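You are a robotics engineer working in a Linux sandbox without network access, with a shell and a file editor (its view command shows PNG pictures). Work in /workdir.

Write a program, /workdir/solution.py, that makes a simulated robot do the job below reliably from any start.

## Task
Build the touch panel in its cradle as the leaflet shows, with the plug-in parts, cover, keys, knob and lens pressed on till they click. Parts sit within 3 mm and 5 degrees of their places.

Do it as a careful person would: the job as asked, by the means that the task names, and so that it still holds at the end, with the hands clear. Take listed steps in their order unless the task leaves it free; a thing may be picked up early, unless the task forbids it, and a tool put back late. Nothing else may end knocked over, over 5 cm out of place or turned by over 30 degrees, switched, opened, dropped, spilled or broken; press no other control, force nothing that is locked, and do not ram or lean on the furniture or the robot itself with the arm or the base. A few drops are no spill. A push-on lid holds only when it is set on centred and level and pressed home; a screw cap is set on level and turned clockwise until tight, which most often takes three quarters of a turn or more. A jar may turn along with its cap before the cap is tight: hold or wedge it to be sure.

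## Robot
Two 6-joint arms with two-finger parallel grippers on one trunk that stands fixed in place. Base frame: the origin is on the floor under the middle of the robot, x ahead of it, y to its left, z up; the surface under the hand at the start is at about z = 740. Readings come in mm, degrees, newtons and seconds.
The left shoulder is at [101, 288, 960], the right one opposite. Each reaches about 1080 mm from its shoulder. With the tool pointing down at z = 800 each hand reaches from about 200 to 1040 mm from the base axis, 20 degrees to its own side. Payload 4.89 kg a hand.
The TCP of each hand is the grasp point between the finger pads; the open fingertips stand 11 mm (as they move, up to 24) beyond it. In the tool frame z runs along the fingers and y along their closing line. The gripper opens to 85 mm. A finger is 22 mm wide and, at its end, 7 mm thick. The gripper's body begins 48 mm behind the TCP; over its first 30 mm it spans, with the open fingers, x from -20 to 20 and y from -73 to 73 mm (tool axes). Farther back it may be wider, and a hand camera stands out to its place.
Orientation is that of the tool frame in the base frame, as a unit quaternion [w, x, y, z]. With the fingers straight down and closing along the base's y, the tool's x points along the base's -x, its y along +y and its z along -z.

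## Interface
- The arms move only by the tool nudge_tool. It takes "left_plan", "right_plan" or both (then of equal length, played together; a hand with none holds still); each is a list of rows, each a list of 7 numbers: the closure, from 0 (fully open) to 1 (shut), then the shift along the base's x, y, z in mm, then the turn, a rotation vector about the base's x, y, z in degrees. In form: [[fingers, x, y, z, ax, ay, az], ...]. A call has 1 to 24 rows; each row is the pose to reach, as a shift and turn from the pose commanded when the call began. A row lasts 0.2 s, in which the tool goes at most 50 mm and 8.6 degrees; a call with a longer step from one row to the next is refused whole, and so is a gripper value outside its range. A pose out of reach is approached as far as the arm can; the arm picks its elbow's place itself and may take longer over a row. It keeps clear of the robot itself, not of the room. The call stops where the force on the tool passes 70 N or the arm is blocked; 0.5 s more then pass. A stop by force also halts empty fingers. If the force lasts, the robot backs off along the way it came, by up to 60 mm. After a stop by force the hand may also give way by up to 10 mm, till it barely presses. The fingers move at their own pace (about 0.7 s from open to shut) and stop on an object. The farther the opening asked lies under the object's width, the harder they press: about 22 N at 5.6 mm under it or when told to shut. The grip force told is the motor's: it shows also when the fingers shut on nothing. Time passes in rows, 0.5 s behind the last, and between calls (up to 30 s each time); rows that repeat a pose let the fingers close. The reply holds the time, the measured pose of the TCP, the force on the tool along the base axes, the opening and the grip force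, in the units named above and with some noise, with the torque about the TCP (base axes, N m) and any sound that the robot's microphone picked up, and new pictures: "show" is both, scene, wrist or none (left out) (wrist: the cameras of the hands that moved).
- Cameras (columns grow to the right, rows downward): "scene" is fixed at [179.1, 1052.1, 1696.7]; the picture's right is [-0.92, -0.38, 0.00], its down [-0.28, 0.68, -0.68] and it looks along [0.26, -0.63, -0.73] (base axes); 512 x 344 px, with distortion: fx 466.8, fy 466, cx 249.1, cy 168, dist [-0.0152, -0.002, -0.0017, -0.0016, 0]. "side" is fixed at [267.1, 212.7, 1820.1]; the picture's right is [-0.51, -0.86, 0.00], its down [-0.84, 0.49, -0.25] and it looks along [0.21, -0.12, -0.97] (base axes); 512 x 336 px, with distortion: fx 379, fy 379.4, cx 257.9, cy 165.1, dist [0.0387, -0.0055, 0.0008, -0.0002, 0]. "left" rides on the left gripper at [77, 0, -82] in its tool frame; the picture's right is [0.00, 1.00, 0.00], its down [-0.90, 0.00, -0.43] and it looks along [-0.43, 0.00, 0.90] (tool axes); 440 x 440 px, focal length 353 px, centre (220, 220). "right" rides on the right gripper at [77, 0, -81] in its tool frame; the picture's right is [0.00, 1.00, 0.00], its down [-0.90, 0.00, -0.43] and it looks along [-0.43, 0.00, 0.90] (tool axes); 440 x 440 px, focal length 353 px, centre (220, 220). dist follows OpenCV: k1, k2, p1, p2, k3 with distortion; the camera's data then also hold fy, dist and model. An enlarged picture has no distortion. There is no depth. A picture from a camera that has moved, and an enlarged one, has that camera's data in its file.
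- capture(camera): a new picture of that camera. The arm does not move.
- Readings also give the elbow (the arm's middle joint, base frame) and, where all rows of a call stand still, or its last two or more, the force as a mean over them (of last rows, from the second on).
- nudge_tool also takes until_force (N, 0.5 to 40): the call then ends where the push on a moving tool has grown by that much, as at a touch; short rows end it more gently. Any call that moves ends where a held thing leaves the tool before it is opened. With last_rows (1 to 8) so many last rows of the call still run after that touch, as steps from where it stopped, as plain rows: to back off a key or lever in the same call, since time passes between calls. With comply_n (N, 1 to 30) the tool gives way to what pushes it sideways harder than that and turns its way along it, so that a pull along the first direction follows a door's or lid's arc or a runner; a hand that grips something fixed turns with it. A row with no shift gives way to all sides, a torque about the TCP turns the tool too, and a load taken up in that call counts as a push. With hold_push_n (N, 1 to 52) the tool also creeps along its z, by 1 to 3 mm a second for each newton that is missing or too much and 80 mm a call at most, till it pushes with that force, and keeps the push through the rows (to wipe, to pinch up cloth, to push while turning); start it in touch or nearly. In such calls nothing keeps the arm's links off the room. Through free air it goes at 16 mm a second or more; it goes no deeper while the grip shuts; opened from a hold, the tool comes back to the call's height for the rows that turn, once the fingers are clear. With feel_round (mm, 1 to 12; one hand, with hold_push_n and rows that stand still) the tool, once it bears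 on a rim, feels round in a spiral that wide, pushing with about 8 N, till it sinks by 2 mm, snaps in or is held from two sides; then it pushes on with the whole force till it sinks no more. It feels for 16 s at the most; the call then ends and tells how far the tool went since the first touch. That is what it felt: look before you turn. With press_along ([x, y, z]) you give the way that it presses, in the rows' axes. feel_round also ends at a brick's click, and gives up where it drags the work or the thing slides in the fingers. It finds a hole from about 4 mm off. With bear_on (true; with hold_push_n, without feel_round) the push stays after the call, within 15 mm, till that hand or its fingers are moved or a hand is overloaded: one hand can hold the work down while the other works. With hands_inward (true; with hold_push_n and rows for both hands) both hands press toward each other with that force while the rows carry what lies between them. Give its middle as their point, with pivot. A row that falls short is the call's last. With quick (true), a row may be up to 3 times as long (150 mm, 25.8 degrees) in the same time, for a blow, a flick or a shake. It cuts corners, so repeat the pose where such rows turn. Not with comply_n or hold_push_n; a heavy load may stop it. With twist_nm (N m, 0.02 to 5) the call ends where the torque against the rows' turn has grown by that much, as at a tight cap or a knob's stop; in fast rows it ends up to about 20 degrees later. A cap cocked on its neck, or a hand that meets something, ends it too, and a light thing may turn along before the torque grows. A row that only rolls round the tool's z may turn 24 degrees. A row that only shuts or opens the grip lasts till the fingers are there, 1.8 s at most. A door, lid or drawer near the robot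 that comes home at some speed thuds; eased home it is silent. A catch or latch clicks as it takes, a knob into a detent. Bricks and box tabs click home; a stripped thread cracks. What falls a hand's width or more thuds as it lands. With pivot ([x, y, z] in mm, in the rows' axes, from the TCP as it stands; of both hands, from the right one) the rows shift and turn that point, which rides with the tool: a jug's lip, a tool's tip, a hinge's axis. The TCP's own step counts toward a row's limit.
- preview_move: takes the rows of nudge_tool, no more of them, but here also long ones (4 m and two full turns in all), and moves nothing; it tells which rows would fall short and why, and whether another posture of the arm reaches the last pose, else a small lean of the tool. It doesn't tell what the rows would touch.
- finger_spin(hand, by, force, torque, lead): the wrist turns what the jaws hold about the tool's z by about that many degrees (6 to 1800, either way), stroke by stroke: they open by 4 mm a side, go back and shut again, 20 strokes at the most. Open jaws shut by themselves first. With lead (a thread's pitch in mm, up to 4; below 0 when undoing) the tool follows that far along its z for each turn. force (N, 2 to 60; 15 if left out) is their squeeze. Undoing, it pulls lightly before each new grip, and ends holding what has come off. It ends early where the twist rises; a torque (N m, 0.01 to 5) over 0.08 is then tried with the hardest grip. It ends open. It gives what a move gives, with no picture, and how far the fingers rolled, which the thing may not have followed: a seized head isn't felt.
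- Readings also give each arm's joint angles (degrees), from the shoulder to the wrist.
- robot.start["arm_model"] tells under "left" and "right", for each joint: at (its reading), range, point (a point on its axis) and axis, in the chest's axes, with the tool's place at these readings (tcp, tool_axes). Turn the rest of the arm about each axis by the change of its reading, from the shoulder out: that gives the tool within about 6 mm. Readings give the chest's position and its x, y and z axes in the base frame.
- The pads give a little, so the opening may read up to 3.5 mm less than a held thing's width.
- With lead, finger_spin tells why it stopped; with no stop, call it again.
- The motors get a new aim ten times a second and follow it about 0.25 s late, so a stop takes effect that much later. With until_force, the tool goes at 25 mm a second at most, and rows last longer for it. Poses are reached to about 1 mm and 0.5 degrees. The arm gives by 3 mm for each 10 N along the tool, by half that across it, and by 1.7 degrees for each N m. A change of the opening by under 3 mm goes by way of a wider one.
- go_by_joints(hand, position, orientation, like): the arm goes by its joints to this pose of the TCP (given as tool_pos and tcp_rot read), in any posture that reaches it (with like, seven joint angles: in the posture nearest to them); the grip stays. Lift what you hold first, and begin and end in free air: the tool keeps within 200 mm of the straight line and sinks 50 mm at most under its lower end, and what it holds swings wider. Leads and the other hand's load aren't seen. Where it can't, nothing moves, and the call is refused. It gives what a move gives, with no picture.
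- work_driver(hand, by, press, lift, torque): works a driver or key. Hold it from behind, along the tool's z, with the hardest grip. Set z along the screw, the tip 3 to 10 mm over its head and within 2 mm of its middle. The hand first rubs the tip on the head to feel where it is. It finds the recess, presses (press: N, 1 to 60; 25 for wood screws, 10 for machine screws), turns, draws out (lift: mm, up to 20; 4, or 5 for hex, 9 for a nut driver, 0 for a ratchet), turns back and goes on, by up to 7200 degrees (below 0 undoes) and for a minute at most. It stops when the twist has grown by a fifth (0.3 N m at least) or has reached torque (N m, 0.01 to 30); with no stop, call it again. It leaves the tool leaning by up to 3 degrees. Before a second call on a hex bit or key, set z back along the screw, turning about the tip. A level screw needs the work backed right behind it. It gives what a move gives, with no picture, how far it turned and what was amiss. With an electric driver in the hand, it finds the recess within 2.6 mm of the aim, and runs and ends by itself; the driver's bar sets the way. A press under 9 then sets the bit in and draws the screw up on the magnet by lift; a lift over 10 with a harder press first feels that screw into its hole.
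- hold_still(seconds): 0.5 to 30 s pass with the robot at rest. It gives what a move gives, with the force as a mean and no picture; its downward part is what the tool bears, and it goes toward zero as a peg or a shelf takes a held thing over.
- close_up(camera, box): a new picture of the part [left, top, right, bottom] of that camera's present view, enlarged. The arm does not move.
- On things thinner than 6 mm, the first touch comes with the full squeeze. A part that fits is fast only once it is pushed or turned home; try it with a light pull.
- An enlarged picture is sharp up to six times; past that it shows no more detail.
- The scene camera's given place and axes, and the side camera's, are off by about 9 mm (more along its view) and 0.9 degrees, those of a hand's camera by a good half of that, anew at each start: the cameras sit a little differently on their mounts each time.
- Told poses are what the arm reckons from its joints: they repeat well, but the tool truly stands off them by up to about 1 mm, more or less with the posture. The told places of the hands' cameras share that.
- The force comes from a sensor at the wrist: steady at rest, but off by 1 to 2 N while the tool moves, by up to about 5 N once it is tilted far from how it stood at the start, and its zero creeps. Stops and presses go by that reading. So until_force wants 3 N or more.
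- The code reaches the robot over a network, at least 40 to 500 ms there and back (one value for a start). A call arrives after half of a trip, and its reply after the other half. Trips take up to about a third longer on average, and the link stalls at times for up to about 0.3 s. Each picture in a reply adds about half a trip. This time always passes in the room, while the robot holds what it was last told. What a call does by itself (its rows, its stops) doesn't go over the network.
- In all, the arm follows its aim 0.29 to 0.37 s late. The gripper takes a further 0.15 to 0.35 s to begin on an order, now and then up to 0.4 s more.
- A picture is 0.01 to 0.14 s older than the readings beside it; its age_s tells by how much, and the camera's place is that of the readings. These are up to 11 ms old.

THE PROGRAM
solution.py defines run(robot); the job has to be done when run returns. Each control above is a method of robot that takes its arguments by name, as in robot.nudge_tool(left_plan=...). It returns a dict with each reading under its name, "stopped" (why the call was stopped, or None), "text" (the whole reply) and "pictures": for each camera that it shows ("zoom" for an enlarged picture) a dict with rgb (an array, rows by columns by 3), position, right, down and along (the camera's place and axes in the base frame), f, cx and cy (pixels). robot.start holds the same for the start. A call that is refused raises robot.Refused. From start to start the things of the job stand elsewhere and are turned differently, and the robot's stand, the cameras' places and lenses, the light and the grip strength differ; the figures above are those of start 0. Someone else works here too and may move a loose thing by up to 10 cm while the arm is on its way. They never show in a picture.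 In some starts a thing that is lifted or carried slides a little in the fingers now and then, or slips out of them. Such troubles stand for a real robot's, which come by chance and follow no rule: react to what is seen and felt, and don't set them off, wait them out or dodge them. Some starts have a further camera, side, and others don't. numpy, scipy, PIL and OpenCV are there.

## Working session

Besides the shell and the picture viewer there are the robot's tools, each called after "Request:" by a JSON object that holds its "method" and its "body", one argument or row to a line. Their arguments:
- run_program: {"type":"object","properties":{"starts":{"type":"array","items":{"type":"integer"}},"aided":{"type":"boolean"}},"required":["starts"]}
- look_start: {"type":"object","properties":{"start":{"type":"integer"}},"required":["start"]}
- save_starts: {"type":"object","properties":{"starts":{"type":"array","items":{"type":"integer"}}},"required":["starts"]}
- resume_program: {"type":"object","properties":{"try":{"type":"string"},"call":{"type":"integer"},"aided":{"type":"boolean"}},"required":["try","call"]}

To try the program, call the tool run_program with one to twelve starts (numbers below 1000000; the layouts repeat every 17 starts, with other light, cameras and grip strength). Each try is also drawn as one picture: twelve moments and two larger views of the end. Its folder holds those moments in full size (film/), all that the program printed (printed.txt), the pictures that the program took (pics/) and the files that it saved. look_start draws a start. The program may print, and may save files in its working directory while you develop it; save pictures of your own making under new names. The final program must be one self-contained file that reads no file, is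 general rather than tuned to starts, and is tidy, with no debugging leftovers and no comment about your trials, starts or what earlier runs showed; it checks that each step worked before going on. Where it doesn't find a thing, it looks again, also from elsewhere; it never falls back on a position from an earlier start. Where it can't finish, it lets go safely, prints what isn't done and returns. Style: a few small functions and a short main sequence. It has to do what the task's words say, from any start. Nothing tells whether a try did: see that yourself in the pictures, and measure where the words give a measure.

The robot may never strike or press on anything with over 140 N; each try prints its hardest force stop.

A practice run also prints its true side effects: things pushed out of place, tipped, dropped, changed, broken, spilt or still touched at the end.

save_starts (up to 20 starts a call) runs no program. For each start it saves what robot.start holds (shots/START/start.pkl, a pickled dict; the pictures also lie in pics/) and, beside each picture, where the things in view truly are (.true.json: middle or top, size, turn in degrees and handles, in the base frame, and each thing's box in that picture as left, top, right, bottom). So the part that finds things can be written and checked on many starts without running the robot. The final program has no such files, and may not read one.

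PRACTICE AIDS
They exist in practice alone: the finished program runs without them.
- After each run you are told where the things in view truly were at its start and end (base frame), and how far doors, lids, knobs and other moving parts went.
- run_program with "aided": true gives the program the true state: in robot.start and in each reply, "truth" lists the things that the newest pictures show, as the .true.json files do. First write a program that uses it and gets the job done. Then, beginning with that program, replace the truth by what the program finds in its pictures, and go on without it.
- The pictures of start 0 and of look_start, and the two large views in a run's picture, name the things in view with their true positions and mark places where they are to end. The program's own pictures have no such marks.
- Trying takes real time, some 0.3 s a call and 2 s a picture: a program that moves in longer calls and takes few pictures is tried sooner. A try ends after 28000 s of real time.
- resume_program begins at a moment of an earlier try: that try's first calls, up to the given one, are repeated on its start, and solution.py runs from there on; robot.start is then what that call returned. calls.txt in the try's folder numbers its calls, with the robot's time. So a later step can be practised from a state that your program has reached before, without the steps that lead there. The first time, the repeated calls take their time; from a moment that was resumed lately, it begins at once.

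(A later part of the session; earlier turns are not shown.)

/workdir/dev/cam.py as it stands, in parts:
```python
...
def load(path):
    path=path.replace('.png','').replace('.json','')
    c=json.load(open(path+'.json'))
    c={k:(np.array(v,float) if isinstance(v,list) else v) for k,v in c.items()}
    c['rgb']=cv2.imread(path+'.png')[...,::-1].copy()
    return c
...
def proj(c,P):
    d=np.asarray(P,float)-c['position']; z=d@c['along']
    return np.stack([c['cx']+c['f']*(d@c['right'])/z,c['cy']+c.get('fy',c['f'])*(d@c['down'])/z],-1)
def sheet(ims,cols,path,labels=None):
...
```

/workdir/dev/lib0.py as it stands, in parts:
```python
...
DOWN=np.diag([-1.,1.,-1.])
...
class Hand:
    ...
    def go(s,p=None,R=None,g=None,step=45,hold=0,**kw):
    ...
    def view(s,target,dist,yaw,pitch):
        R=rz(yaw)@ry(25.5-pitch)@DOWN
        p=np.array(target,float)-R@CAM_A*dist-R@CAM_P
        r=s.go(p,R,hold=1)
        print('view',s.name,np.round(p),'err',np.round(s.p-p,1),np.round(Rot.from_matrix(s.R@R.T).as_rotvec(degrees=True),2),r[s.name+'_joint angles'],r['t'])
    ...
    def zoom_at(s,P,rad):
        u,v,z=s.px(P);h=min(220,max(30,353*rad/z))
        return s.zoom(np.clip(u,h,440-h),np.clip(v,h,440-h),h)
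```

View /workdir/view/a.png

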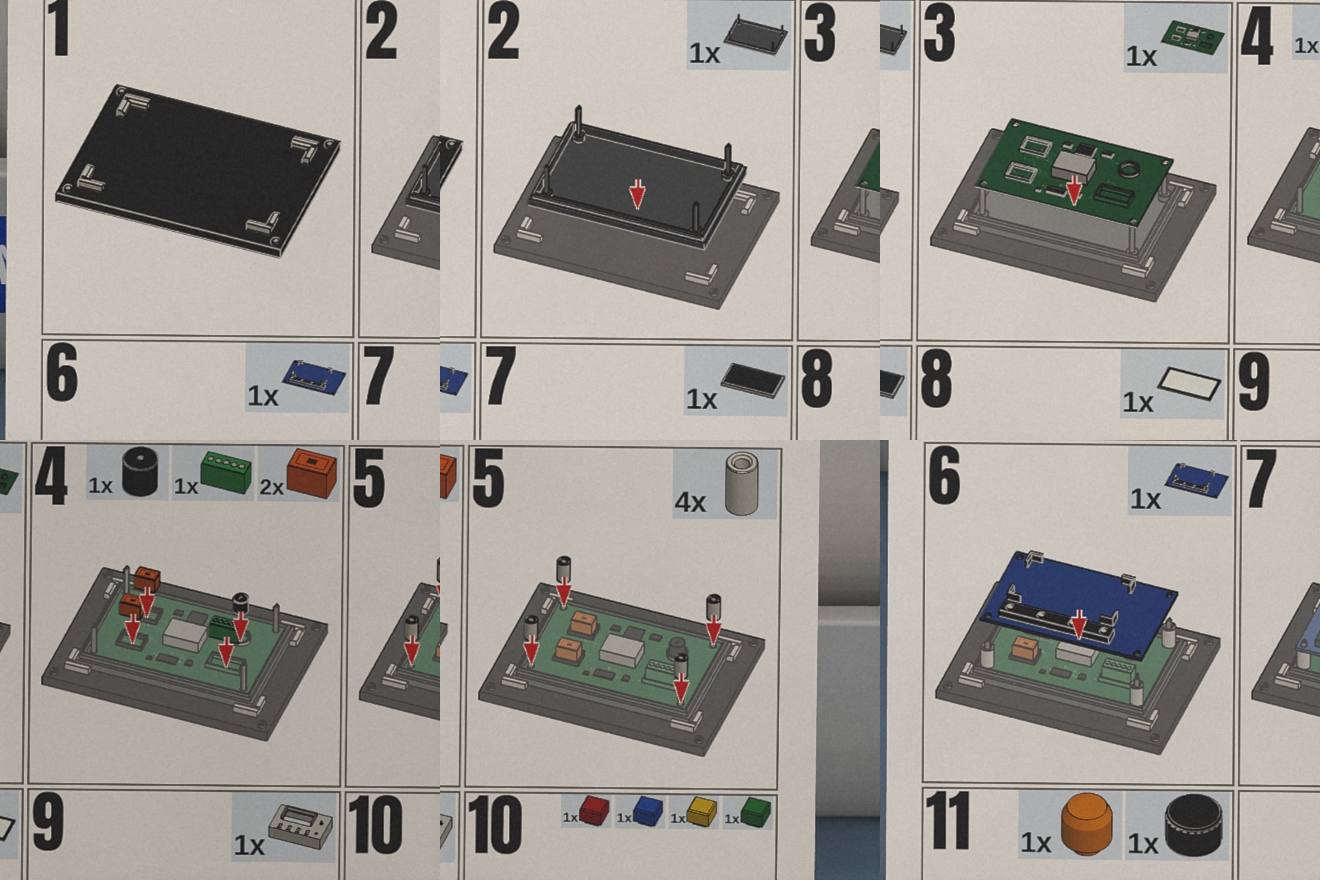

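View /workdir/view/b.png

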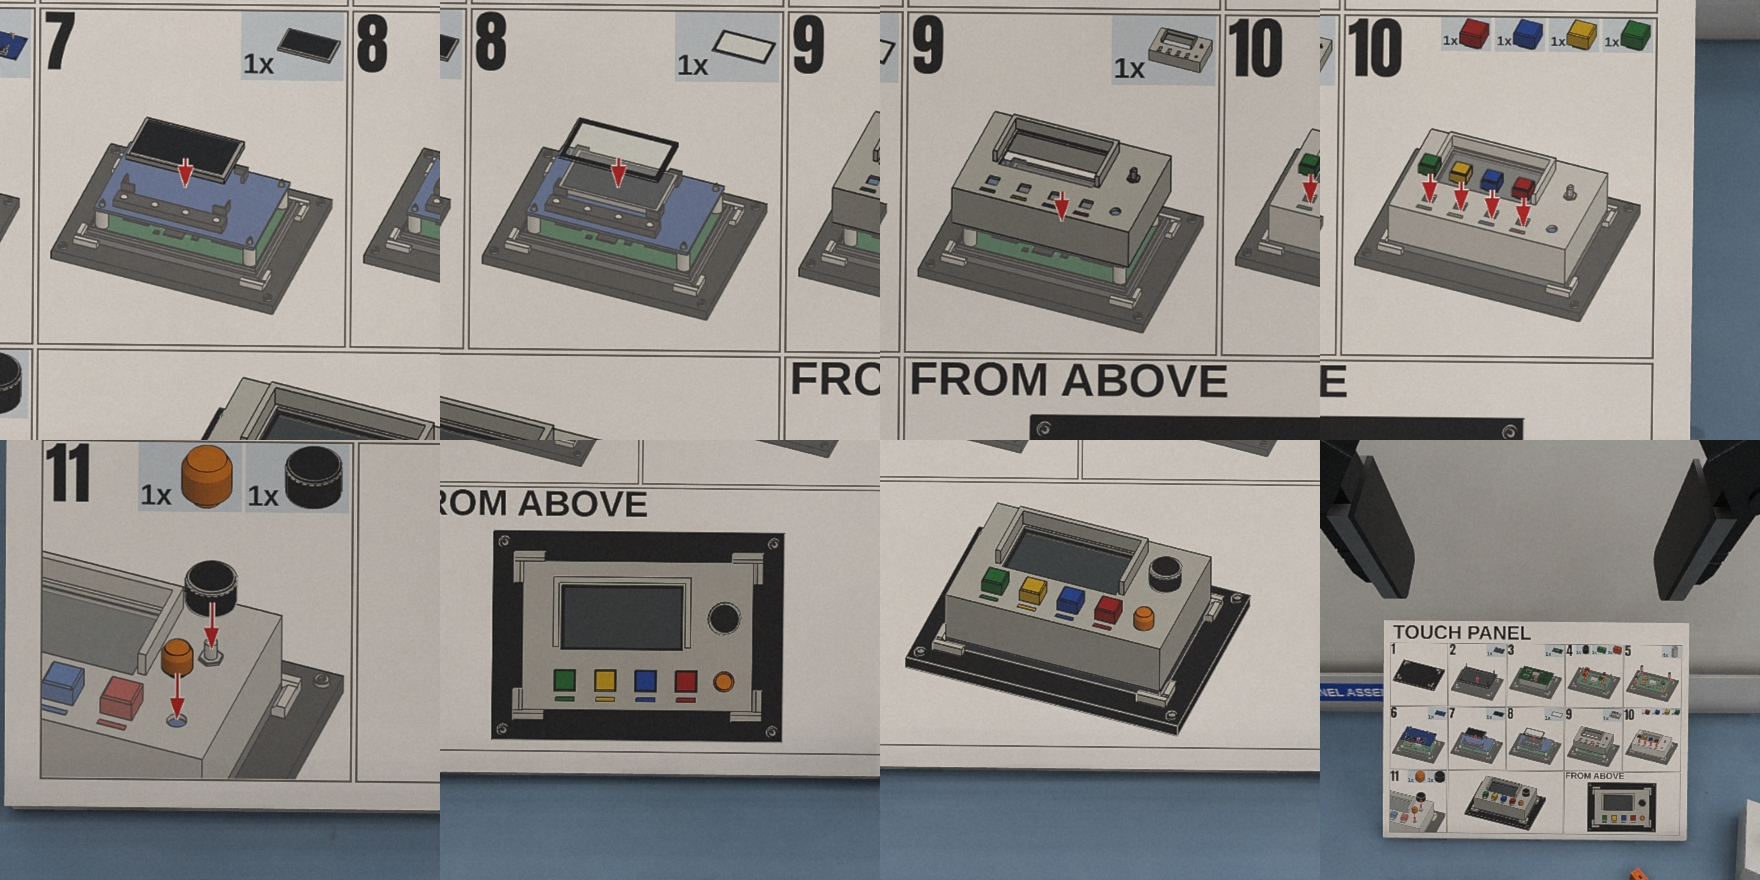

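```bash
cd /workdir/dev && cat >> cam.py <<'E'
def ortho(c,centre,yaw,z,w,h,s):
    """top view: image right = part x (yaw), image up = part y"""
    a=np.radians(yaw);ex=np.array([np.cos(a),np.sin(a),0]);ey=np.array([-np.sin(a),np.cos(a),0])
    X,Y=np.meshgrid((np.arange(int(w*s))+.5)/s-w/2,h/2-(np.arange(int(h*s))+.5)/s)
    P=np.array([centre[0],centre[1],z])+X[...,None]*ex+Y[...,None]*ey
    uv=proj(c,P).astype(np.float32)-0.5
    return cv2.remap(c['rgb'],uv[...,0],uv[...,1],cv2.INTER_CUBIC)
def grid(im,w,h,s,step=10,o=(0,0)):
    im=im.copy()
    for x in range(-int(w/2//step)*step,int(w/2)+1,step):
        u=int(round((x+w/2)*s)); cv2.line(im,(u,0),(u,8),(255,255,0),1); cv2.putText(im,str(x+o[0]),(u-10,20),0,0.35,(255,255,0),1)
        for y in range(-int(h/2//step)*step,int(h/2)+1,step):
            v=int(round((h/2-y)*s)); cv2.circle(im,(u,v),1,(255,0,0),-1)
    for y in range(-int(h/2//step)*step,int(h/2)+1,step):
        v=int(round((h/2-y)*s)); cv2.putText(im,str(y+o[1]),(0,v+3),0,0.35,(255,255,0),1)
    return im
E
python3 -c "
from cam import *
import pickle
d=pickle.load(open('../shots/7/start.pkl','rb'))['pictures']
sheet([grid(ortho(d[k],(550,100),-90,748,1100,560,1.2),1100,560,1.2,50,(-100,550)) for k in ('scene','side')],1,'../view/a.png')"
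```

```text
(no output)
```

View /workdir/view/a.png

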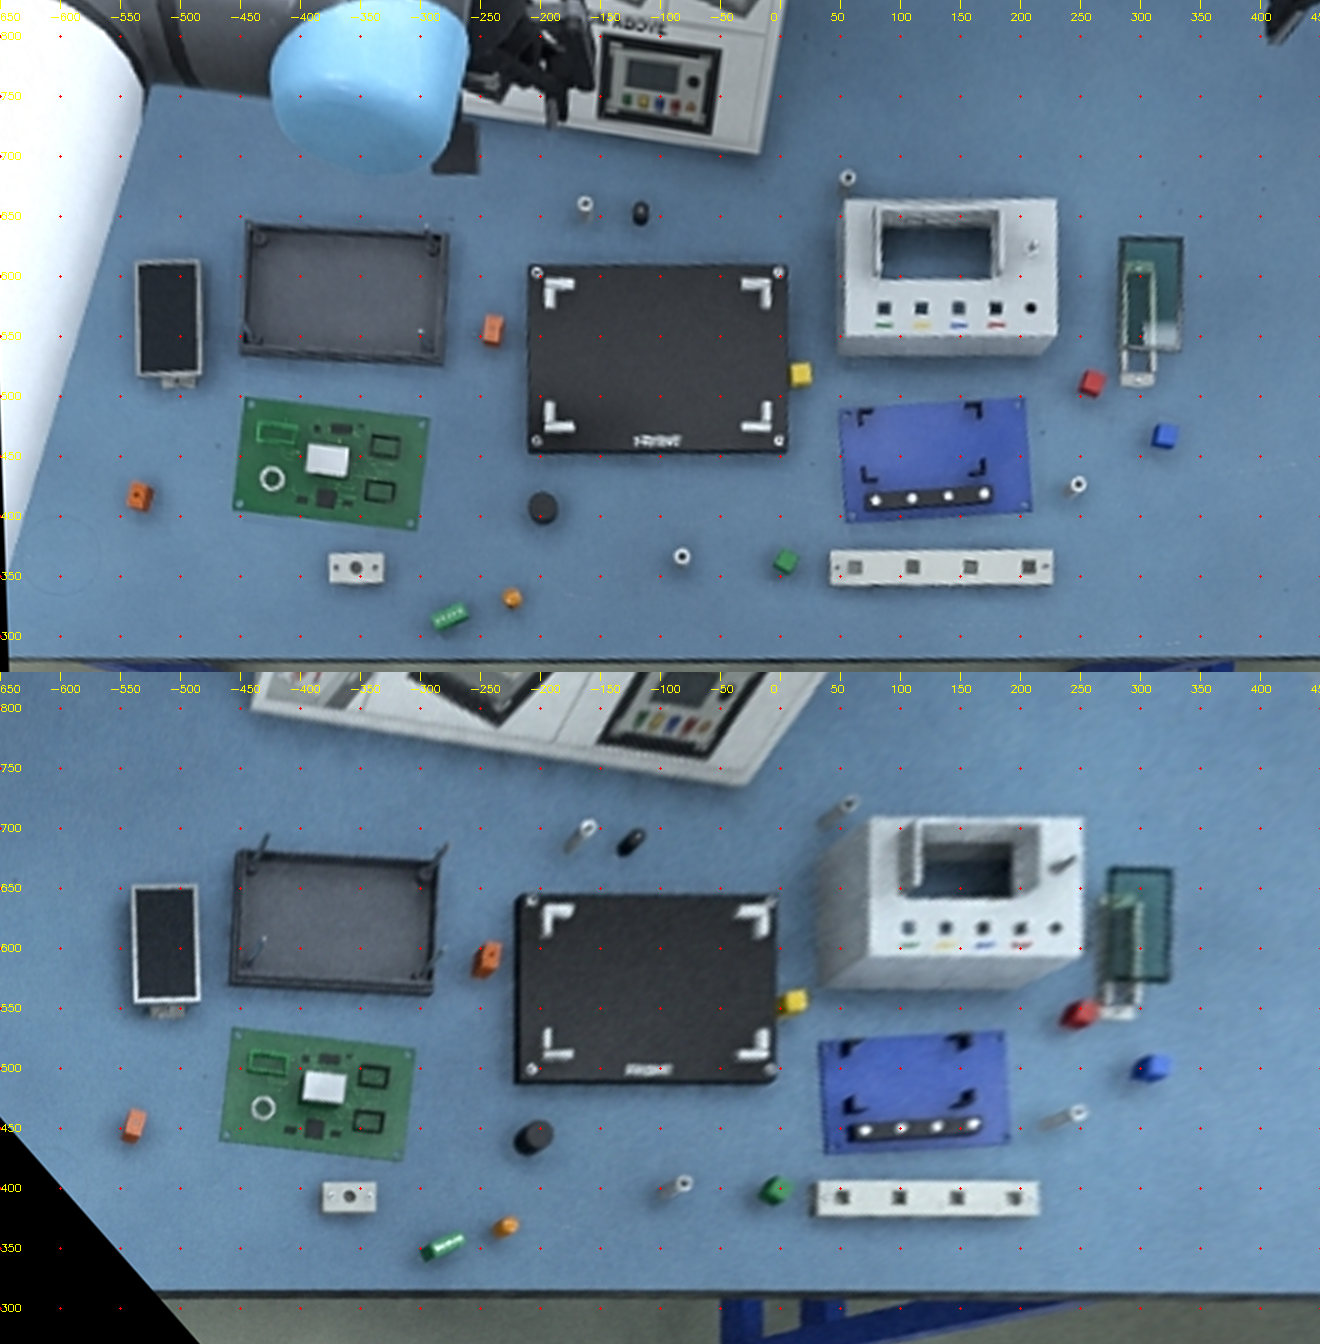

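```bash
cd /workdir && cat dev/lib0.py > solution.py; cat >> solution.py <<'E'
def run(robot):
    L=Hand(robot,'left');R=Hand(robot,'right')
    out=[]
    def shot(H,name,P,dist,yaw,pitch,rad):
        H.view(P,dist,yaw,pitch); c=H.zoom_at(P,rad); c.update(name=name,hand=H.name,tp=H.p,tR=H.R,yaw=yaw,pitch=pitch); out.append(c)
    cr=(562,102,750)
    for yaw,pitch in ((0,0),(90,0),(90,40),(0,25.5),(0,60),(-90,40),(-90,0)):
        shot(L,'cradle',cr,280,yaw,pitch,135)
    shot(L,'cradle_corner',(510,185,755),200,0,65,30)
    for name,P,rad in (('shell',(615,361,755),105),('board',(474,373,745),95)):
        for yaw,pitch in ((0,0),(0,62),(-45,40),(-90,55),(-45,20)):
            shot(L,name,P,280,yaw,pitch,rad)
            if name=='shell' and pitch>50: 
                for Q in ((577,435,760),(653,287,760)):
                    c=L.zoom_at(Q,30);c.update(name='shell_post',hand='left',tp=L.p,tR=L.R,yaw=yaw,pitch=pitch);out.append(c)
            if name=='board' and pitch in(0,62):
                for Q in ((474,330,745),(478,418,745)):
                    c=L.zoom_at(Q,42);c.update(name='board_half',hand='left',tp=L.p,tR=L.R,yaw=yaw,pitch=pitch);out.append(c)
    for name,P,rad in (('display',(591,505,751),65),('relay',(443,530,748),22),('terminal',(344,272,748),22),('lens',(361,224,748),22),('knob',(436,200,748),22),('spacer',(392,80,751),22),('green',(390,-6,748),22),('buzzer',(681,114,747),22)):
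        for yaw,pitch in ((0,0),(-40,65)):
            shot(L,name,P,230,yaw,pitch,rad)
    L.go((500,450,1000),DOWN)
    for yaw,pitch in ((0,0),(90,0),(90,40),(0,25.5),(-90,40),(-90,0)):
        shot(R,'cradle',cr,280,yaw,pitch,135)
    for name,P,rad in (('carrier',(476,-132,745),95),('cover',(620,-135,775),105),('glass',(612,-308,749),70)):
        for yaw,pitch in ((0,0),(0,62),(45,40),(90,55),(135,30),(45,20)):
            shot(R,name,P,280,yaw,pitch,rad)
    pickle.dump(out,open('views.pkl','wb'))
E
```

```text
(no output)
```

Request:
{"method": "run_program", "body": {
  "starts": [7]
}}

```text
start 7: the program ran to its end; ended at 199 s after 125 calls; force stops 0; side effects: none; picture: runs/004_start7/film.png
truly, at the start (base frame, mm): back shell middle [615.0, 361.0, 761.0], turned -93.0 degrees; circuit board middle [474.0, 373.0, 747.0], turned 84.0 degrees; spacer middle [392.0, 80.0, 751.0], turned 139.0 degrees; spacer middle [683.0, 160.0, 751.0], turned -88.0 degrees; spacer middle [450.0, -244.0, 751.0], turned -100.0 degrees; spacer middle [704.0, -56.0, 751.0], turned -129.0 degrees; display carrier middle [476.0, -132.0, 746.0], turned -87.0 degrees; display module middle [591.0, 505.0, 751.0], turned 1.0 degrees; cover glass middle [612.0, -308.0, 749.0], turned -1.0 degrees; relay middle [443.0, 530.0, 748.0], turned 165.0 degrees; relay middle [582.0, 236.0, 748.0], turned -9.0 degrees; terminal block middle [344.0, 272.0, 748.0], turned 114.0 degrees; buzzer middle [681.0, 114.0, 747.0], turned -33.0 degrees; front cover middle [620.0, -135.0, 768.0], turned -90.0 degrees; green key cap middle [390.0, -6.0, 748.0], turned -31.0 degrees; yellow key cap middle [545.0, -18.0, 748.0], turned -83.0 degrees
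truly, at the end (base frame, mm): back shell middle [615.0, 361.0, 761.0], turned -93.0 degrees; circuit board middle [474.0, 373.0, 747.0], turned 84.0 degrees; spacer middle [392.0, 80.0, 751.0], turned 139.0 degrees; spacer middle [683.0, 160.0, 751.0], turned -88.0 degrees; spacer middle [450.0, -244.0, 751.0], turned -100.0 degrees; spacer middle [704.0, -56.0, 751.0], turned -129.0 degrees; display carrier middle [476.0, -132.0, 746.0], turned -87.0 degrees; display module middle [591.0, 505.0, 751.0], turned 1.0 degrees; cover glass middle [612.0, -308.0, 749.0], turned -1.0 degrees; relay middle [443.0, 530.0, 748.0], turned 165.0 degrees; relay middle [582.0, 236.0, 748.0], turned -9.0 degrees; terminal block middle [344.0, 272.0, 748.0], turned 114.0 degrees; buzzer middle [681.0, 114.0, 747.0], turned -33.0 degrees; front cover middle [620.0, -135.0, 768.0], turned -90.0 degrees; green key cap middle [390.0, -6.0, 748.0], turned -31.0 degrees; yellow key cap middle [545.0, -18.0, 748.0], turned -83.0 degrees
0.2] [-0.34 -0.11 -0.23] [37.6, 31.7, 0.0, 82.1, 113.7, 90.3, 37.8] 133.8
view right [562. 187. 904.] err [ 0.1 -0.4  0.1] [-0.04 -0.23  0.11] [43.8, 52.7, 0.0, 46.3, 89.0, 100.5, 134.8] 137.6
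view right [562.  68. 923.] err [0.1 0.1 0.3] [ 0.08 -0.25  0.03] [25.1, 27.0, 0.0, 96.7, 135.3, 67.1, 117.5] 140.3
view right [ 510. -132.  918.] err [-0.4 -0.5  0.5] [-0.22  0.04  0.05] [15.1, 23.1, 0.0, 93.0, 91.3, 83.7, 13.8] 144.1
view right [ 339. -132.  856.] err [ 0.2 -0.3  0.4] [ 0.14  0.14 -0.07] [39.8, 11.5, 0.0, 151.2, 192.3, 112.3, 34.0] 147.3
view right [ 416. -192.  899.] err [-0.2 -0.5  0.5] [0.03 0.08 0.18] [8.8, -6.1, 0.0, 139.4, 144.9, 81.4, -35.4] 150.4
view right [ 476. -254.  872.] err [0.2 0.3 0.4] [ 0.16 -0.02  0.08] [-12.3, 4.4, 0.0, 133.2, 130.7, 61.0, -104.1] 153.2
view right [ 516. -172.  912.] err [ 0.1  0.1 -0.1] [ 0.09 -0.07  0.03] [11.7, 11.2, 0.0, 112.9, 121.7, 86.2, -123.4] 156.2
view right [ 457. -151.  919.] err [-0.4 -0.3  0.2] [-0.14  0.15 -0.03] [19.2, 7.5, 0.0, 115.3, 117.6, 92.5, -25.6] 160.0
view right [ 654. -135.  948.] err [ 0.2 -0.2 -0. ] [ 0.09 -0.09 -0.14] [11.9, 39.0, 0.0, 63.0, 77.1, 84.8, 10.9] 162.9
view right [ 483. -135.  886.] err [-0.3 -0.5 -0.3] [0.07 0.03 0.14] [25.8, 14.7, 0.0, 137.3, 185.8, 104.9, 21.1] 166.2
view right [ 560. -195.  929.] err [-0.5 -0.1  0.2] [0.14 0.12 0.19] [5.8, 8.4, 0.0, 118.6, 138.2, 80.7, -38.4] 169.2
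view right [ 620. -257.  902.] err [-0.4 -0.2 -0.2] [ 0.07 -0.19 -0.22] [-9.4, 18.6, 0.0, 109.4, 123.0, 60.7, -100.6] 172.0
view right [ 660. -175.  942.] err [ 0.1  0.4 -0.2] [-0.06 -0.13 -0.07] [8.9, 25.4, 0.0, 88.1, 111.0, 86.4, -126.1] 175.1
view right [ 601. -154.  949.] err [-0.2  0.4 -0.1] [-0.1   0.04 -0.03] [14.5, 21.0, 0.0, 92.8, 109.0, 92.8, -30.3] 179.0
view right [ 646. -308.  922.] err [-0.  -0.4 -0.7] [-0.14  0.04 -0.09] [-1.8, 32.5, 0.0, 77.8, 84.8, 90.8, -1.5] 181.8
view right [ 475. -308.  860.] err [-0.2  0.  -0.3] [-0.11  0.25 -0.04] [-4.7, 11.6, 0.0, 154.3, 202.1, 87.3, -3.9] 185.1
view right [ 552. -368.  903.] err [-0.9  0.3  0. ] [ 0.2   0.04 -0.07] [-16.3, 4.6, 0.0, 126.6, 138.3, 77.2, -60.4] 188.2
view right [ 612. -430.  876.] err [-0.7  0.2 -0.2] [ 0.16 -0.14 -0.12] [-26.9, 20.5, 0.0, 108.6, 114.8, 63.7, -120.2] 191.0
view right [ 652. -348.  916.] err [ 0.3 -0.2 -0.3] [-0.05 -0.14  0.18] [-7.2, 21.1, 0.0, 98.5, 116.1, 87.3, -142.4] 194.0
view right [ 593. -327.  923.] err [-0.3 -0.   0.3] [-0.01 -0.18 -0.18] [-2.6, 14.5, 0.0, 106.3, 117.3, 94.0, -47.2] 197.9
```

```bash
cd /workdir/dev; cp ../runs/004*/views.pkl views7.pkl; grep -c . ../runs/004*/printed.txt; head -44 ../runs/004*/printed.txt | cut -c1-130| sed -n '1,8p;25,44p'; python3 -c "
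from cam import *
import pickle
V=pickle.load(open('views7.pkl','rb'))
lab=[f'{i} {c[\"name\"]} {c[\"yaw\"]} {c[\"pitch\"]}' for i,c in enumerate(V)]
print(lab)
def S(ids,p,cols=4): sheet([V[i]['rgb'][::-1,::-1] for i in ids],cols,p,[lab[i] for i in ids])
S([0,4,7,8,9,10,11,12,13,14,15,16],'../view/a.png')
S([17,18,19,20,21,22,23,24],'../view/b.png')
"
```

```text
58
view left [596. 102. 923.] err [ 0.1 -0.1  0.2] [0.   0.15 0.  ] [15.6, 34.6, 0.0, 74.3, 84.2, 83.3, 14.1] 1.8
view left [562. 136. 923.] err [ 0.2  0.3 -0. ] [-0.08  0.06 -0.1 ] [5.1, 14.0, 0.0, 112.8, 129.1, 64.5, 95.5] 5.8
view left [562.  17. 904.] err [-0.2  0.2  0.1] [ 0.12 -0.15 -0.1 ] [31.5, 30.9, 0.0, 85.2, 108.5, 102.5, 122.3] 8.4
view left [518. 102. 921.] err [ 0.2 -0.1  0.3] [ 0.    0.11 -0.23] [20.9, 15.0, 0.0, 107.0, 121.9, 90.0, 20.7] 12.2
view left [429. 102. 866.] err [-0.   0.5  0.6] [ 0.29 -0.05 -0.15] [34.0, 15.5, 0.0, 138.8, 184.0, 108.6, 28.8] 14.9
view left [562. 187. 904.] err [-0.3 -0.   0.3] [-0.13  0.16 -0.02] [4.3, 13.7, 0.0, 113.2, 127.9, 75.4, -85.6] 18.9
view left [562.  68. 923.] err [ 0.  -0.2 -0.3] [-0.    0.18 -0.04] [30.9, 29.9, 0.0, 84.7, 100.8, 111.6, -56.7] 21.8
view left [440. 185. 825.] err [-0.4  0.4  0.3] [ 0.   -0.12  0.  ] [21.8, 26.1, 0.0, 149.5, 213.1, 103.7, 17.1] 26.0
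view left [395. 224. 871.] err [ 61.2 -10.4  21.9] [ 2.92 25.75  6.1 ] [6.4, 29.4, 0.0, 92.8, 71.2, 83.6, 10.5] 84.2
view left [287. 286. 831.] err [ 61.1 -11.   22.6] [13.66 22.24  5.06] [-7.1, -17.6, 0.0, 155.7, 146.6, 79.2, -40.2] 87.9
view left [470. 200. 871.] err [ 60.7 -10.5  22.5] [ 2.98 25.86  5.84] [7.8, 38.9, 0.0, 76.5, 64.5, 82.7, 11.3] 91.5
view left [362. 262. 831.] err [ 61.4 -10.6  22.3] [13.39 22.44  4.9 ] [-1.3, -1.9, 0.0, 144.9, 152.3, 79.8, -34.5] 95.2
view left [426.  80. 874.] err [ 60.8 -10.5  22.8] [ 2.73 26.01  5.79] [18.3, 39.8, 0.0, 74.7, 64.8, 74.5, 17.9] 98.8
view left [318. 142. 834.] err [ 61.1 -10.   22.3] [13.4  22.58  5.03] [20.4, 2.2, 0.0, 141.3, 155.9, 84.1, -12.8] 102.4
view left [424.  -6. 871.] err [ 60.8 -10.4  22. ] [ 2.78 25.75  6.01] [24.7, 45.7, 0.0, 65.0, 62.5, 69.5, 22.6] 106.1
view left [316.  56. 831.] err [ 61.1 -10.3  22.6] [13.25 22.36  4.88] [32.1, 10.5, 0.0, 132.4, 156.4, 86.5, -1.5] 109.7
view left [715. 114. 870.] err [  3.9 -17.3  16.4] [ 0.35 16.81  0.51] [12.8, 76.2, 0.0, 3.5, 38.1, 81.5, 10.1] 113.0
view left [607. 176. 830.] err [  3.6 -18.3  16.6] [10.79 13.01  0.26] [8.0, 23.8, 0.0, 119.0, 162.2, 78.3, -29.7] 116.8
view right [596. 102. 923.] err [-0.9 -0.1  0.2] [0.   0.15 0.  ] [29.8, 51.6, 0.0, 44.9, 74.0, 77.5, 27.4] 123.2
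view right [562. 136. 923.] err [ 0.2 -0.1  0.1] [-0.06  0.08 -0.02] [43.4, 52.1, 0.0, 45.0, 78.8, 108.2, -43.6] 127.1
view right [562.  17. 904.] err [0.  0.2 0. ] [ 0.04  0.11 -0.23] [24.5, 25.9, 0.0, 97.2, 129.2, 76.8, -64.6] 129.8
view right [518. 102. 921.] err [ 0.1 -0.5  0.2] [-0.34 -0.11 -0.23] [37.6, 31.7, 0.0, 82.1, 113.7, 90.3, 37.8] 133.8
view right [562. 187. 904.] err [ 0.1 -0.4  0.1] [-0.04 -0.23  0.11] [43.8, 52.7, 0.0, 46.3, 89.0, 100.5, 134.8] 137.6
view right [562.  68. 923.] err [0.1 0.1 0.3] [ 0.08 -0.25  0.03] [25.1, 27.0, 0.0, 96.7, 135.3, 67.1, 117.5] 140.3
view right [ 510. -132.  918.] err [-0.4 -0.5  0.5] [-0.22  0.04  0.05] [15.1, 23.1, 0.0, 93.0, 91.3, 83.7, 13.8] 144.1
view right [ 339. -132.  856.] err [ 0.2 -0.3  0.4] [ 0.14  0.14 -0.07] [39.8, 11.5, 0.0, 151.2, 192.3, 112.3, 34.0] 147.3
view right [ 416. -192.  899.] err [-0.2 -0.5  0.5] [0.03 0.08 0.18] [8.8, -6.1, 0.0, 139.4, 144.9, 81.4, -35.4] 150.4
view right [ 476. -254.  872.] err [0.2 0.3 0.4] [ 0.16 -0.02  0.08] [-12.3, 4.4, 0.0, 133.2, 130.7, 61.0, -104.1] 153.2
['0 cradle 0 0', '1 cradle 90 0', '2 cradle 90 40', '3 cradle 0 25.5', '4 cradle 0 60', '5 cradle -90 40', '6 cradle -90 0', '7 cradle_corner 0 65', '8 shell 0 0', '9 shell 0 62', '10 shell_post 0 62', '11 shell_post 0 62', '12 shell -45 40', '13 shell -90 55', '14 shell_post -90 55', '15 shell_post -90 55', '16 shell -45 20', '17 board 0 0', '18 board_half 0 0', '19 board_half 0 0', '20 board 0 62', '21 board_half 0 62', '22 board_half 0 62', '23 board -45 40', '24 board -90 55', '25 board -45 20', '26 display 0 0', '27 display -40 65', '28 relay 0 0', '29 relay -40 65', '30 terminal 0 0', '31 terminal -40 65', '32 lens 0 0', '33 lens -40 65', '34 knob 0 0', '35 knob -40 65', '36 spacer 0 0', '37 spacer -40 65', '38 green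 0 0', '39 green -40 65', '40 buzzer 0 0', '41 buzzer -40 65', '42 cradle 0 0', '43 cradle 90 0', '44 cradle 90 40', '45 cradle 0 25.5', '46 cradle -90 40', '47 cradle -90 0', '48 carrier 0 0', '49 carrier 0 62', '50 carrier 45 40', '51 carrier 90 55', '52 carrier 135 30', '53 carrier 45 20', '54 cover 0 0', '55 cover 0 62', '56 cover 45 40', '57 cover 90 55', '58 cover 135 30', '59 cover 45 20', '60 glass 0 0', '61 glass 0 62', '62 glass 45 40', '63 glass 90 55', '64 glass 135 30', '65 glass 45 20']
```

View /workdir/view/a.png

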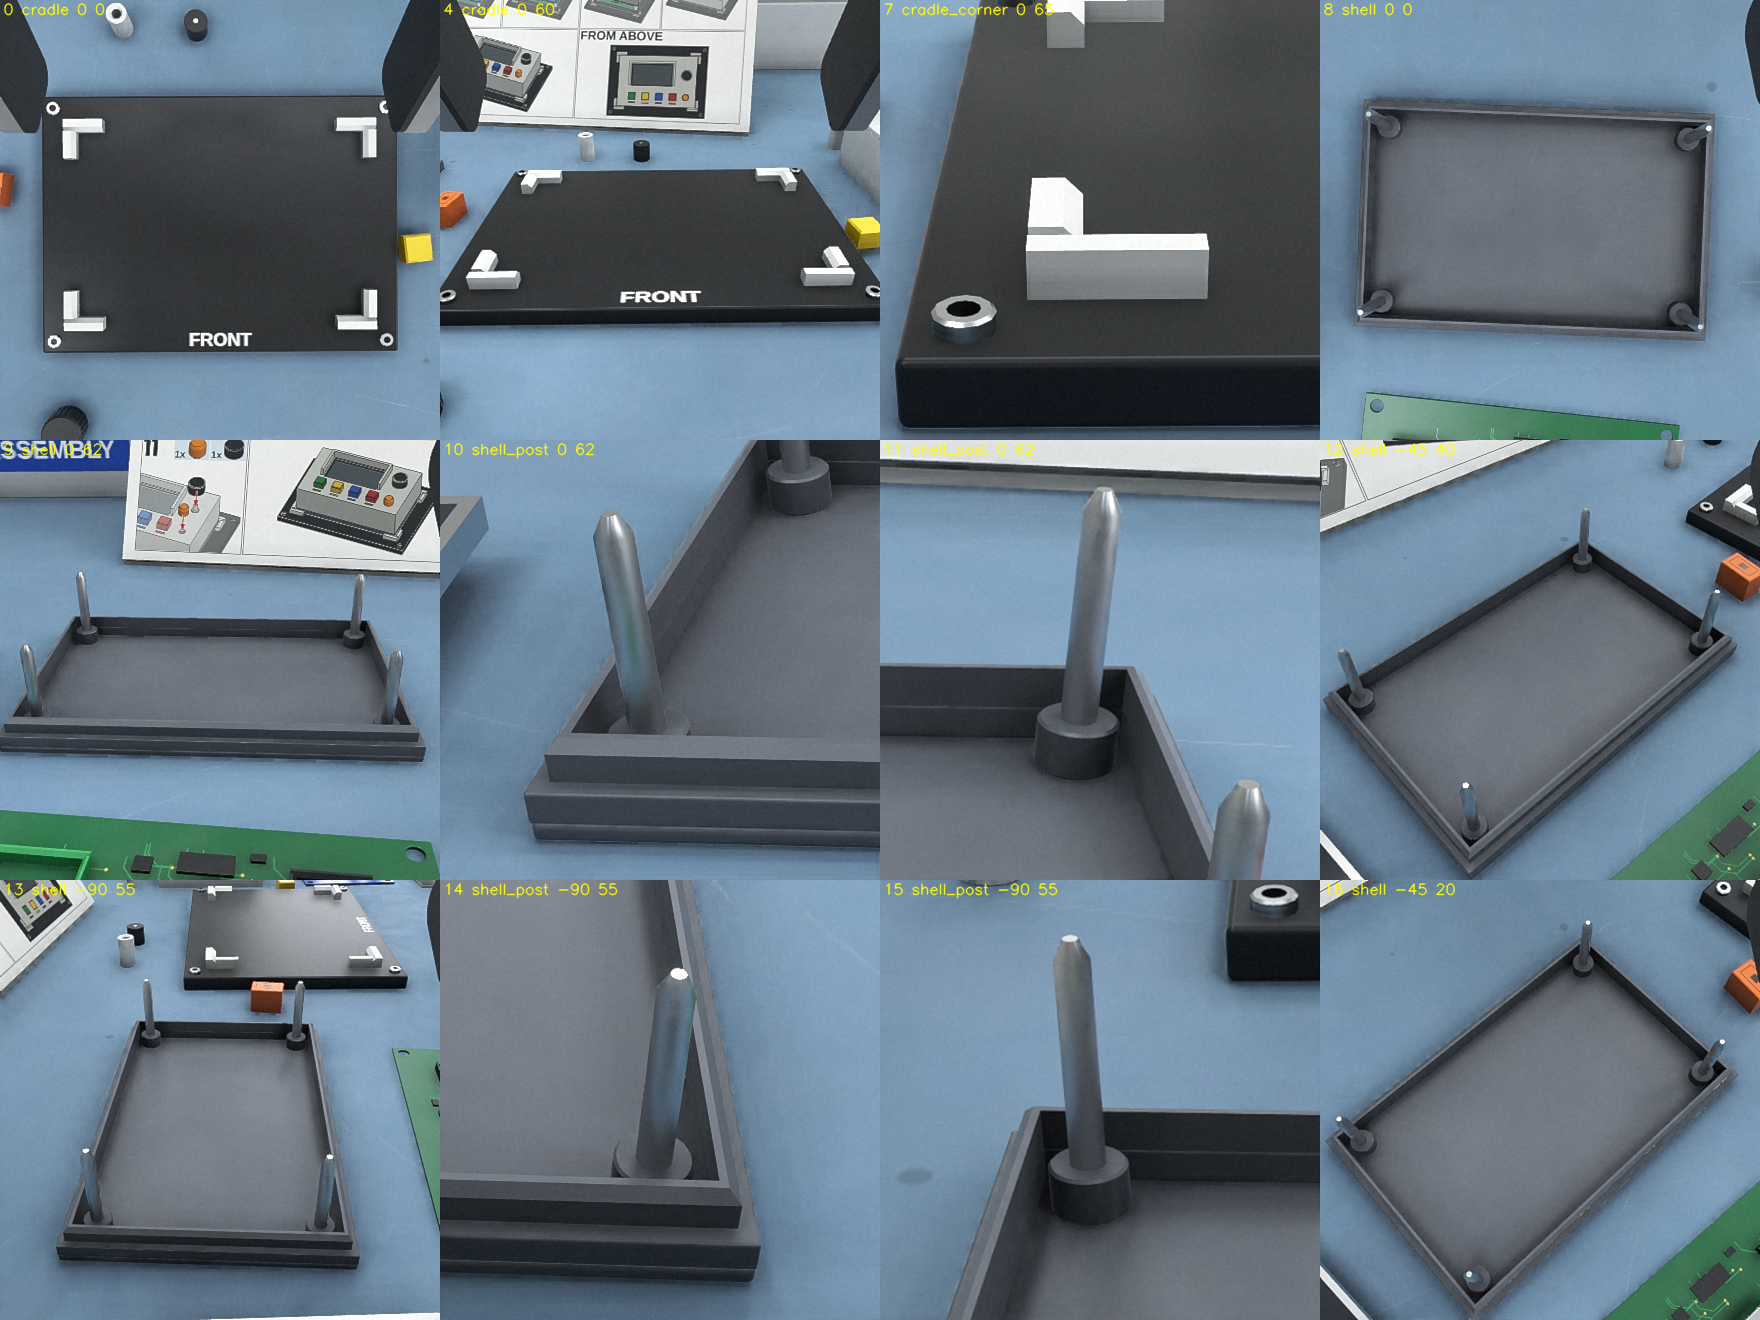

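View /workdir/view/b.png

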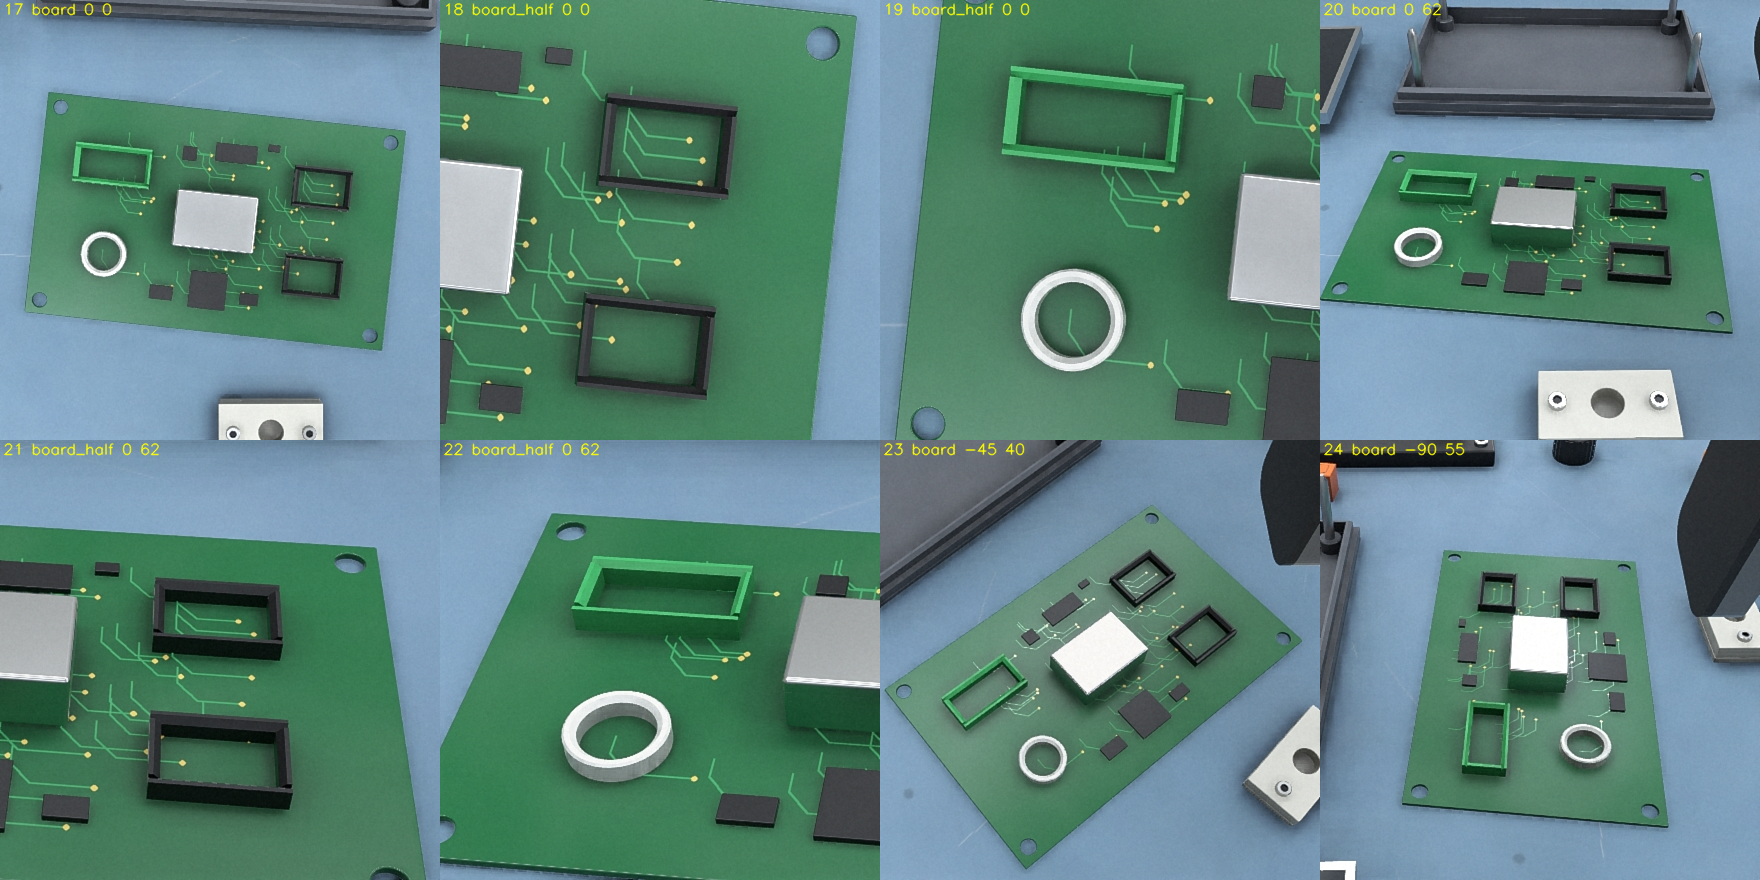

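```bash
cd /workdir/dev && sed -n 17,25p ../runs/004*/printed.txt; ls -la --time-style=full-iso ../runs/004*/ ../solution.py| head -20; python3 -c "
from cam import *
import pickle
V=pickle.load(open('views7.pkl','rb'))
lab=[f'{i} {c[\"name\"]} {c[\"yaw\"]} {c[\"pitch\"]}' for i,c in enumerate(V)]
def S(ids,p,cols=4): sheet([V[i]['rgb'][::-1,::-1] for i in ids],cols,p,[lab[i] for i in ids])
S([48,49,50,51,54,55,56,58,60,61,26,27],'../view/a.png')
sheet([cv2.resize(V[i]['rgb'][::-1,::-1],(220,220)) for i in range(28,42)],7,'../view/b.png')
"
```

```text
view left [474. 495. 872.] err [44.5 -0.4 15.9] [15.94 -0.1  -0.06] [-32.3, 7.1, 0.0, 121.7, 121.6, 78.6, -123.1] 56.9
view left [455. 392. 919.] err [44.3 -0.7 16. ] [11.45 11.47 -0.14] [-4.8, 7.7, 0.0, 112.4, 105.7, 106.5, -47.8] 59.9
view left [625. 505. 874.] err [43.2 -0.4 15.9] [ 0.06 15.97 -0.25] [-16.2, 47.0, 0.0, 60.0, 66.6, 100.8, -12.5] 62.8
view left [517. 567. 834.] err [44.4 -1.  15.9] [10.74 12.13 -0.09] [-42.2, 14.9, 0.0, 126.1, 144.6, 66.9, -81.8] 66.3
view left [477. 530. 871.] err [44.8 -0.8 16.7] [ 0.29 16.19 -0.3 ] [-22.0, 28.7, 0.0, 92.2, 81.5, 104.8, -16.9] 70.0
view left [369. 592. 831.] err [44.  -0.7 16.5] [10.44 12.36 -0.11] [-61.4, -0.6, 0.0, 142.1, 136.5, 67.2, -102.5] 73.7
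view left [378. 272. 871.] err [43.9 -0.9 15.6] [ 0.15 15.97 -0.39] [1.8, 18.4, 0.0, 107.4, 84.2, 89.2, 1.1] 77.4
view left [270. 334. 831.] err [ 61.3 -10.6  22.1] [13.25 22.36  4.88] [-21.3, -28.2, 0.0, 159.0, 136.2, 77.0, -54.6] 80.6
view left [395. 224. 871.] err [ 61.2 -10.4  21.9] [ 2.92 25.75  6.1 ] [6.4, 29.4, 0.0, 92.8, 71.2, 83.6, 10.5] 84.2
-rw-r--r-- 1 agent agent 4235 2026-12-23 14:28:58.455786601 +0000 ../solution.py

../runs/004_start7/:
total 38880
drwxr-xr-x 4 agent agent     4096 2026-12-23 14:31:51.219015308 +0000 .
drwxr-xr-x 5 agent agent     4096 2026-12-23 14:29:28.559021714 +0000 ..
-rw-r--r-- 1 agent agent     2563 1970-01-01 00:00:00.000000000 +0000 calls.txt
drwxr-xr-x 2 agent agent     4096 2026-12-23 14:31:51.203015308 +0000 film
-rw-r--r-- 1 agent agent  1402558 1970-01-01 00:00:00.000000000 +0000 film.png
drwxr-xr-x 2 agent agent     4096 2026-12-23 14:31:42.794157961 +0000 pics
-rw-r--r-- 1 agent agent     6906 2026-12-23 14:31:42.035265060 +0000 printed.txt
-rw-r--r-- 1 agent agent     4235 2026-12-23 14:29:28.565888282 +0000 solution.py
-rw-r--r-- 1 agent agent 38367707 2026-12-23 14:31:42.851015683 +0000 views.pkl
```

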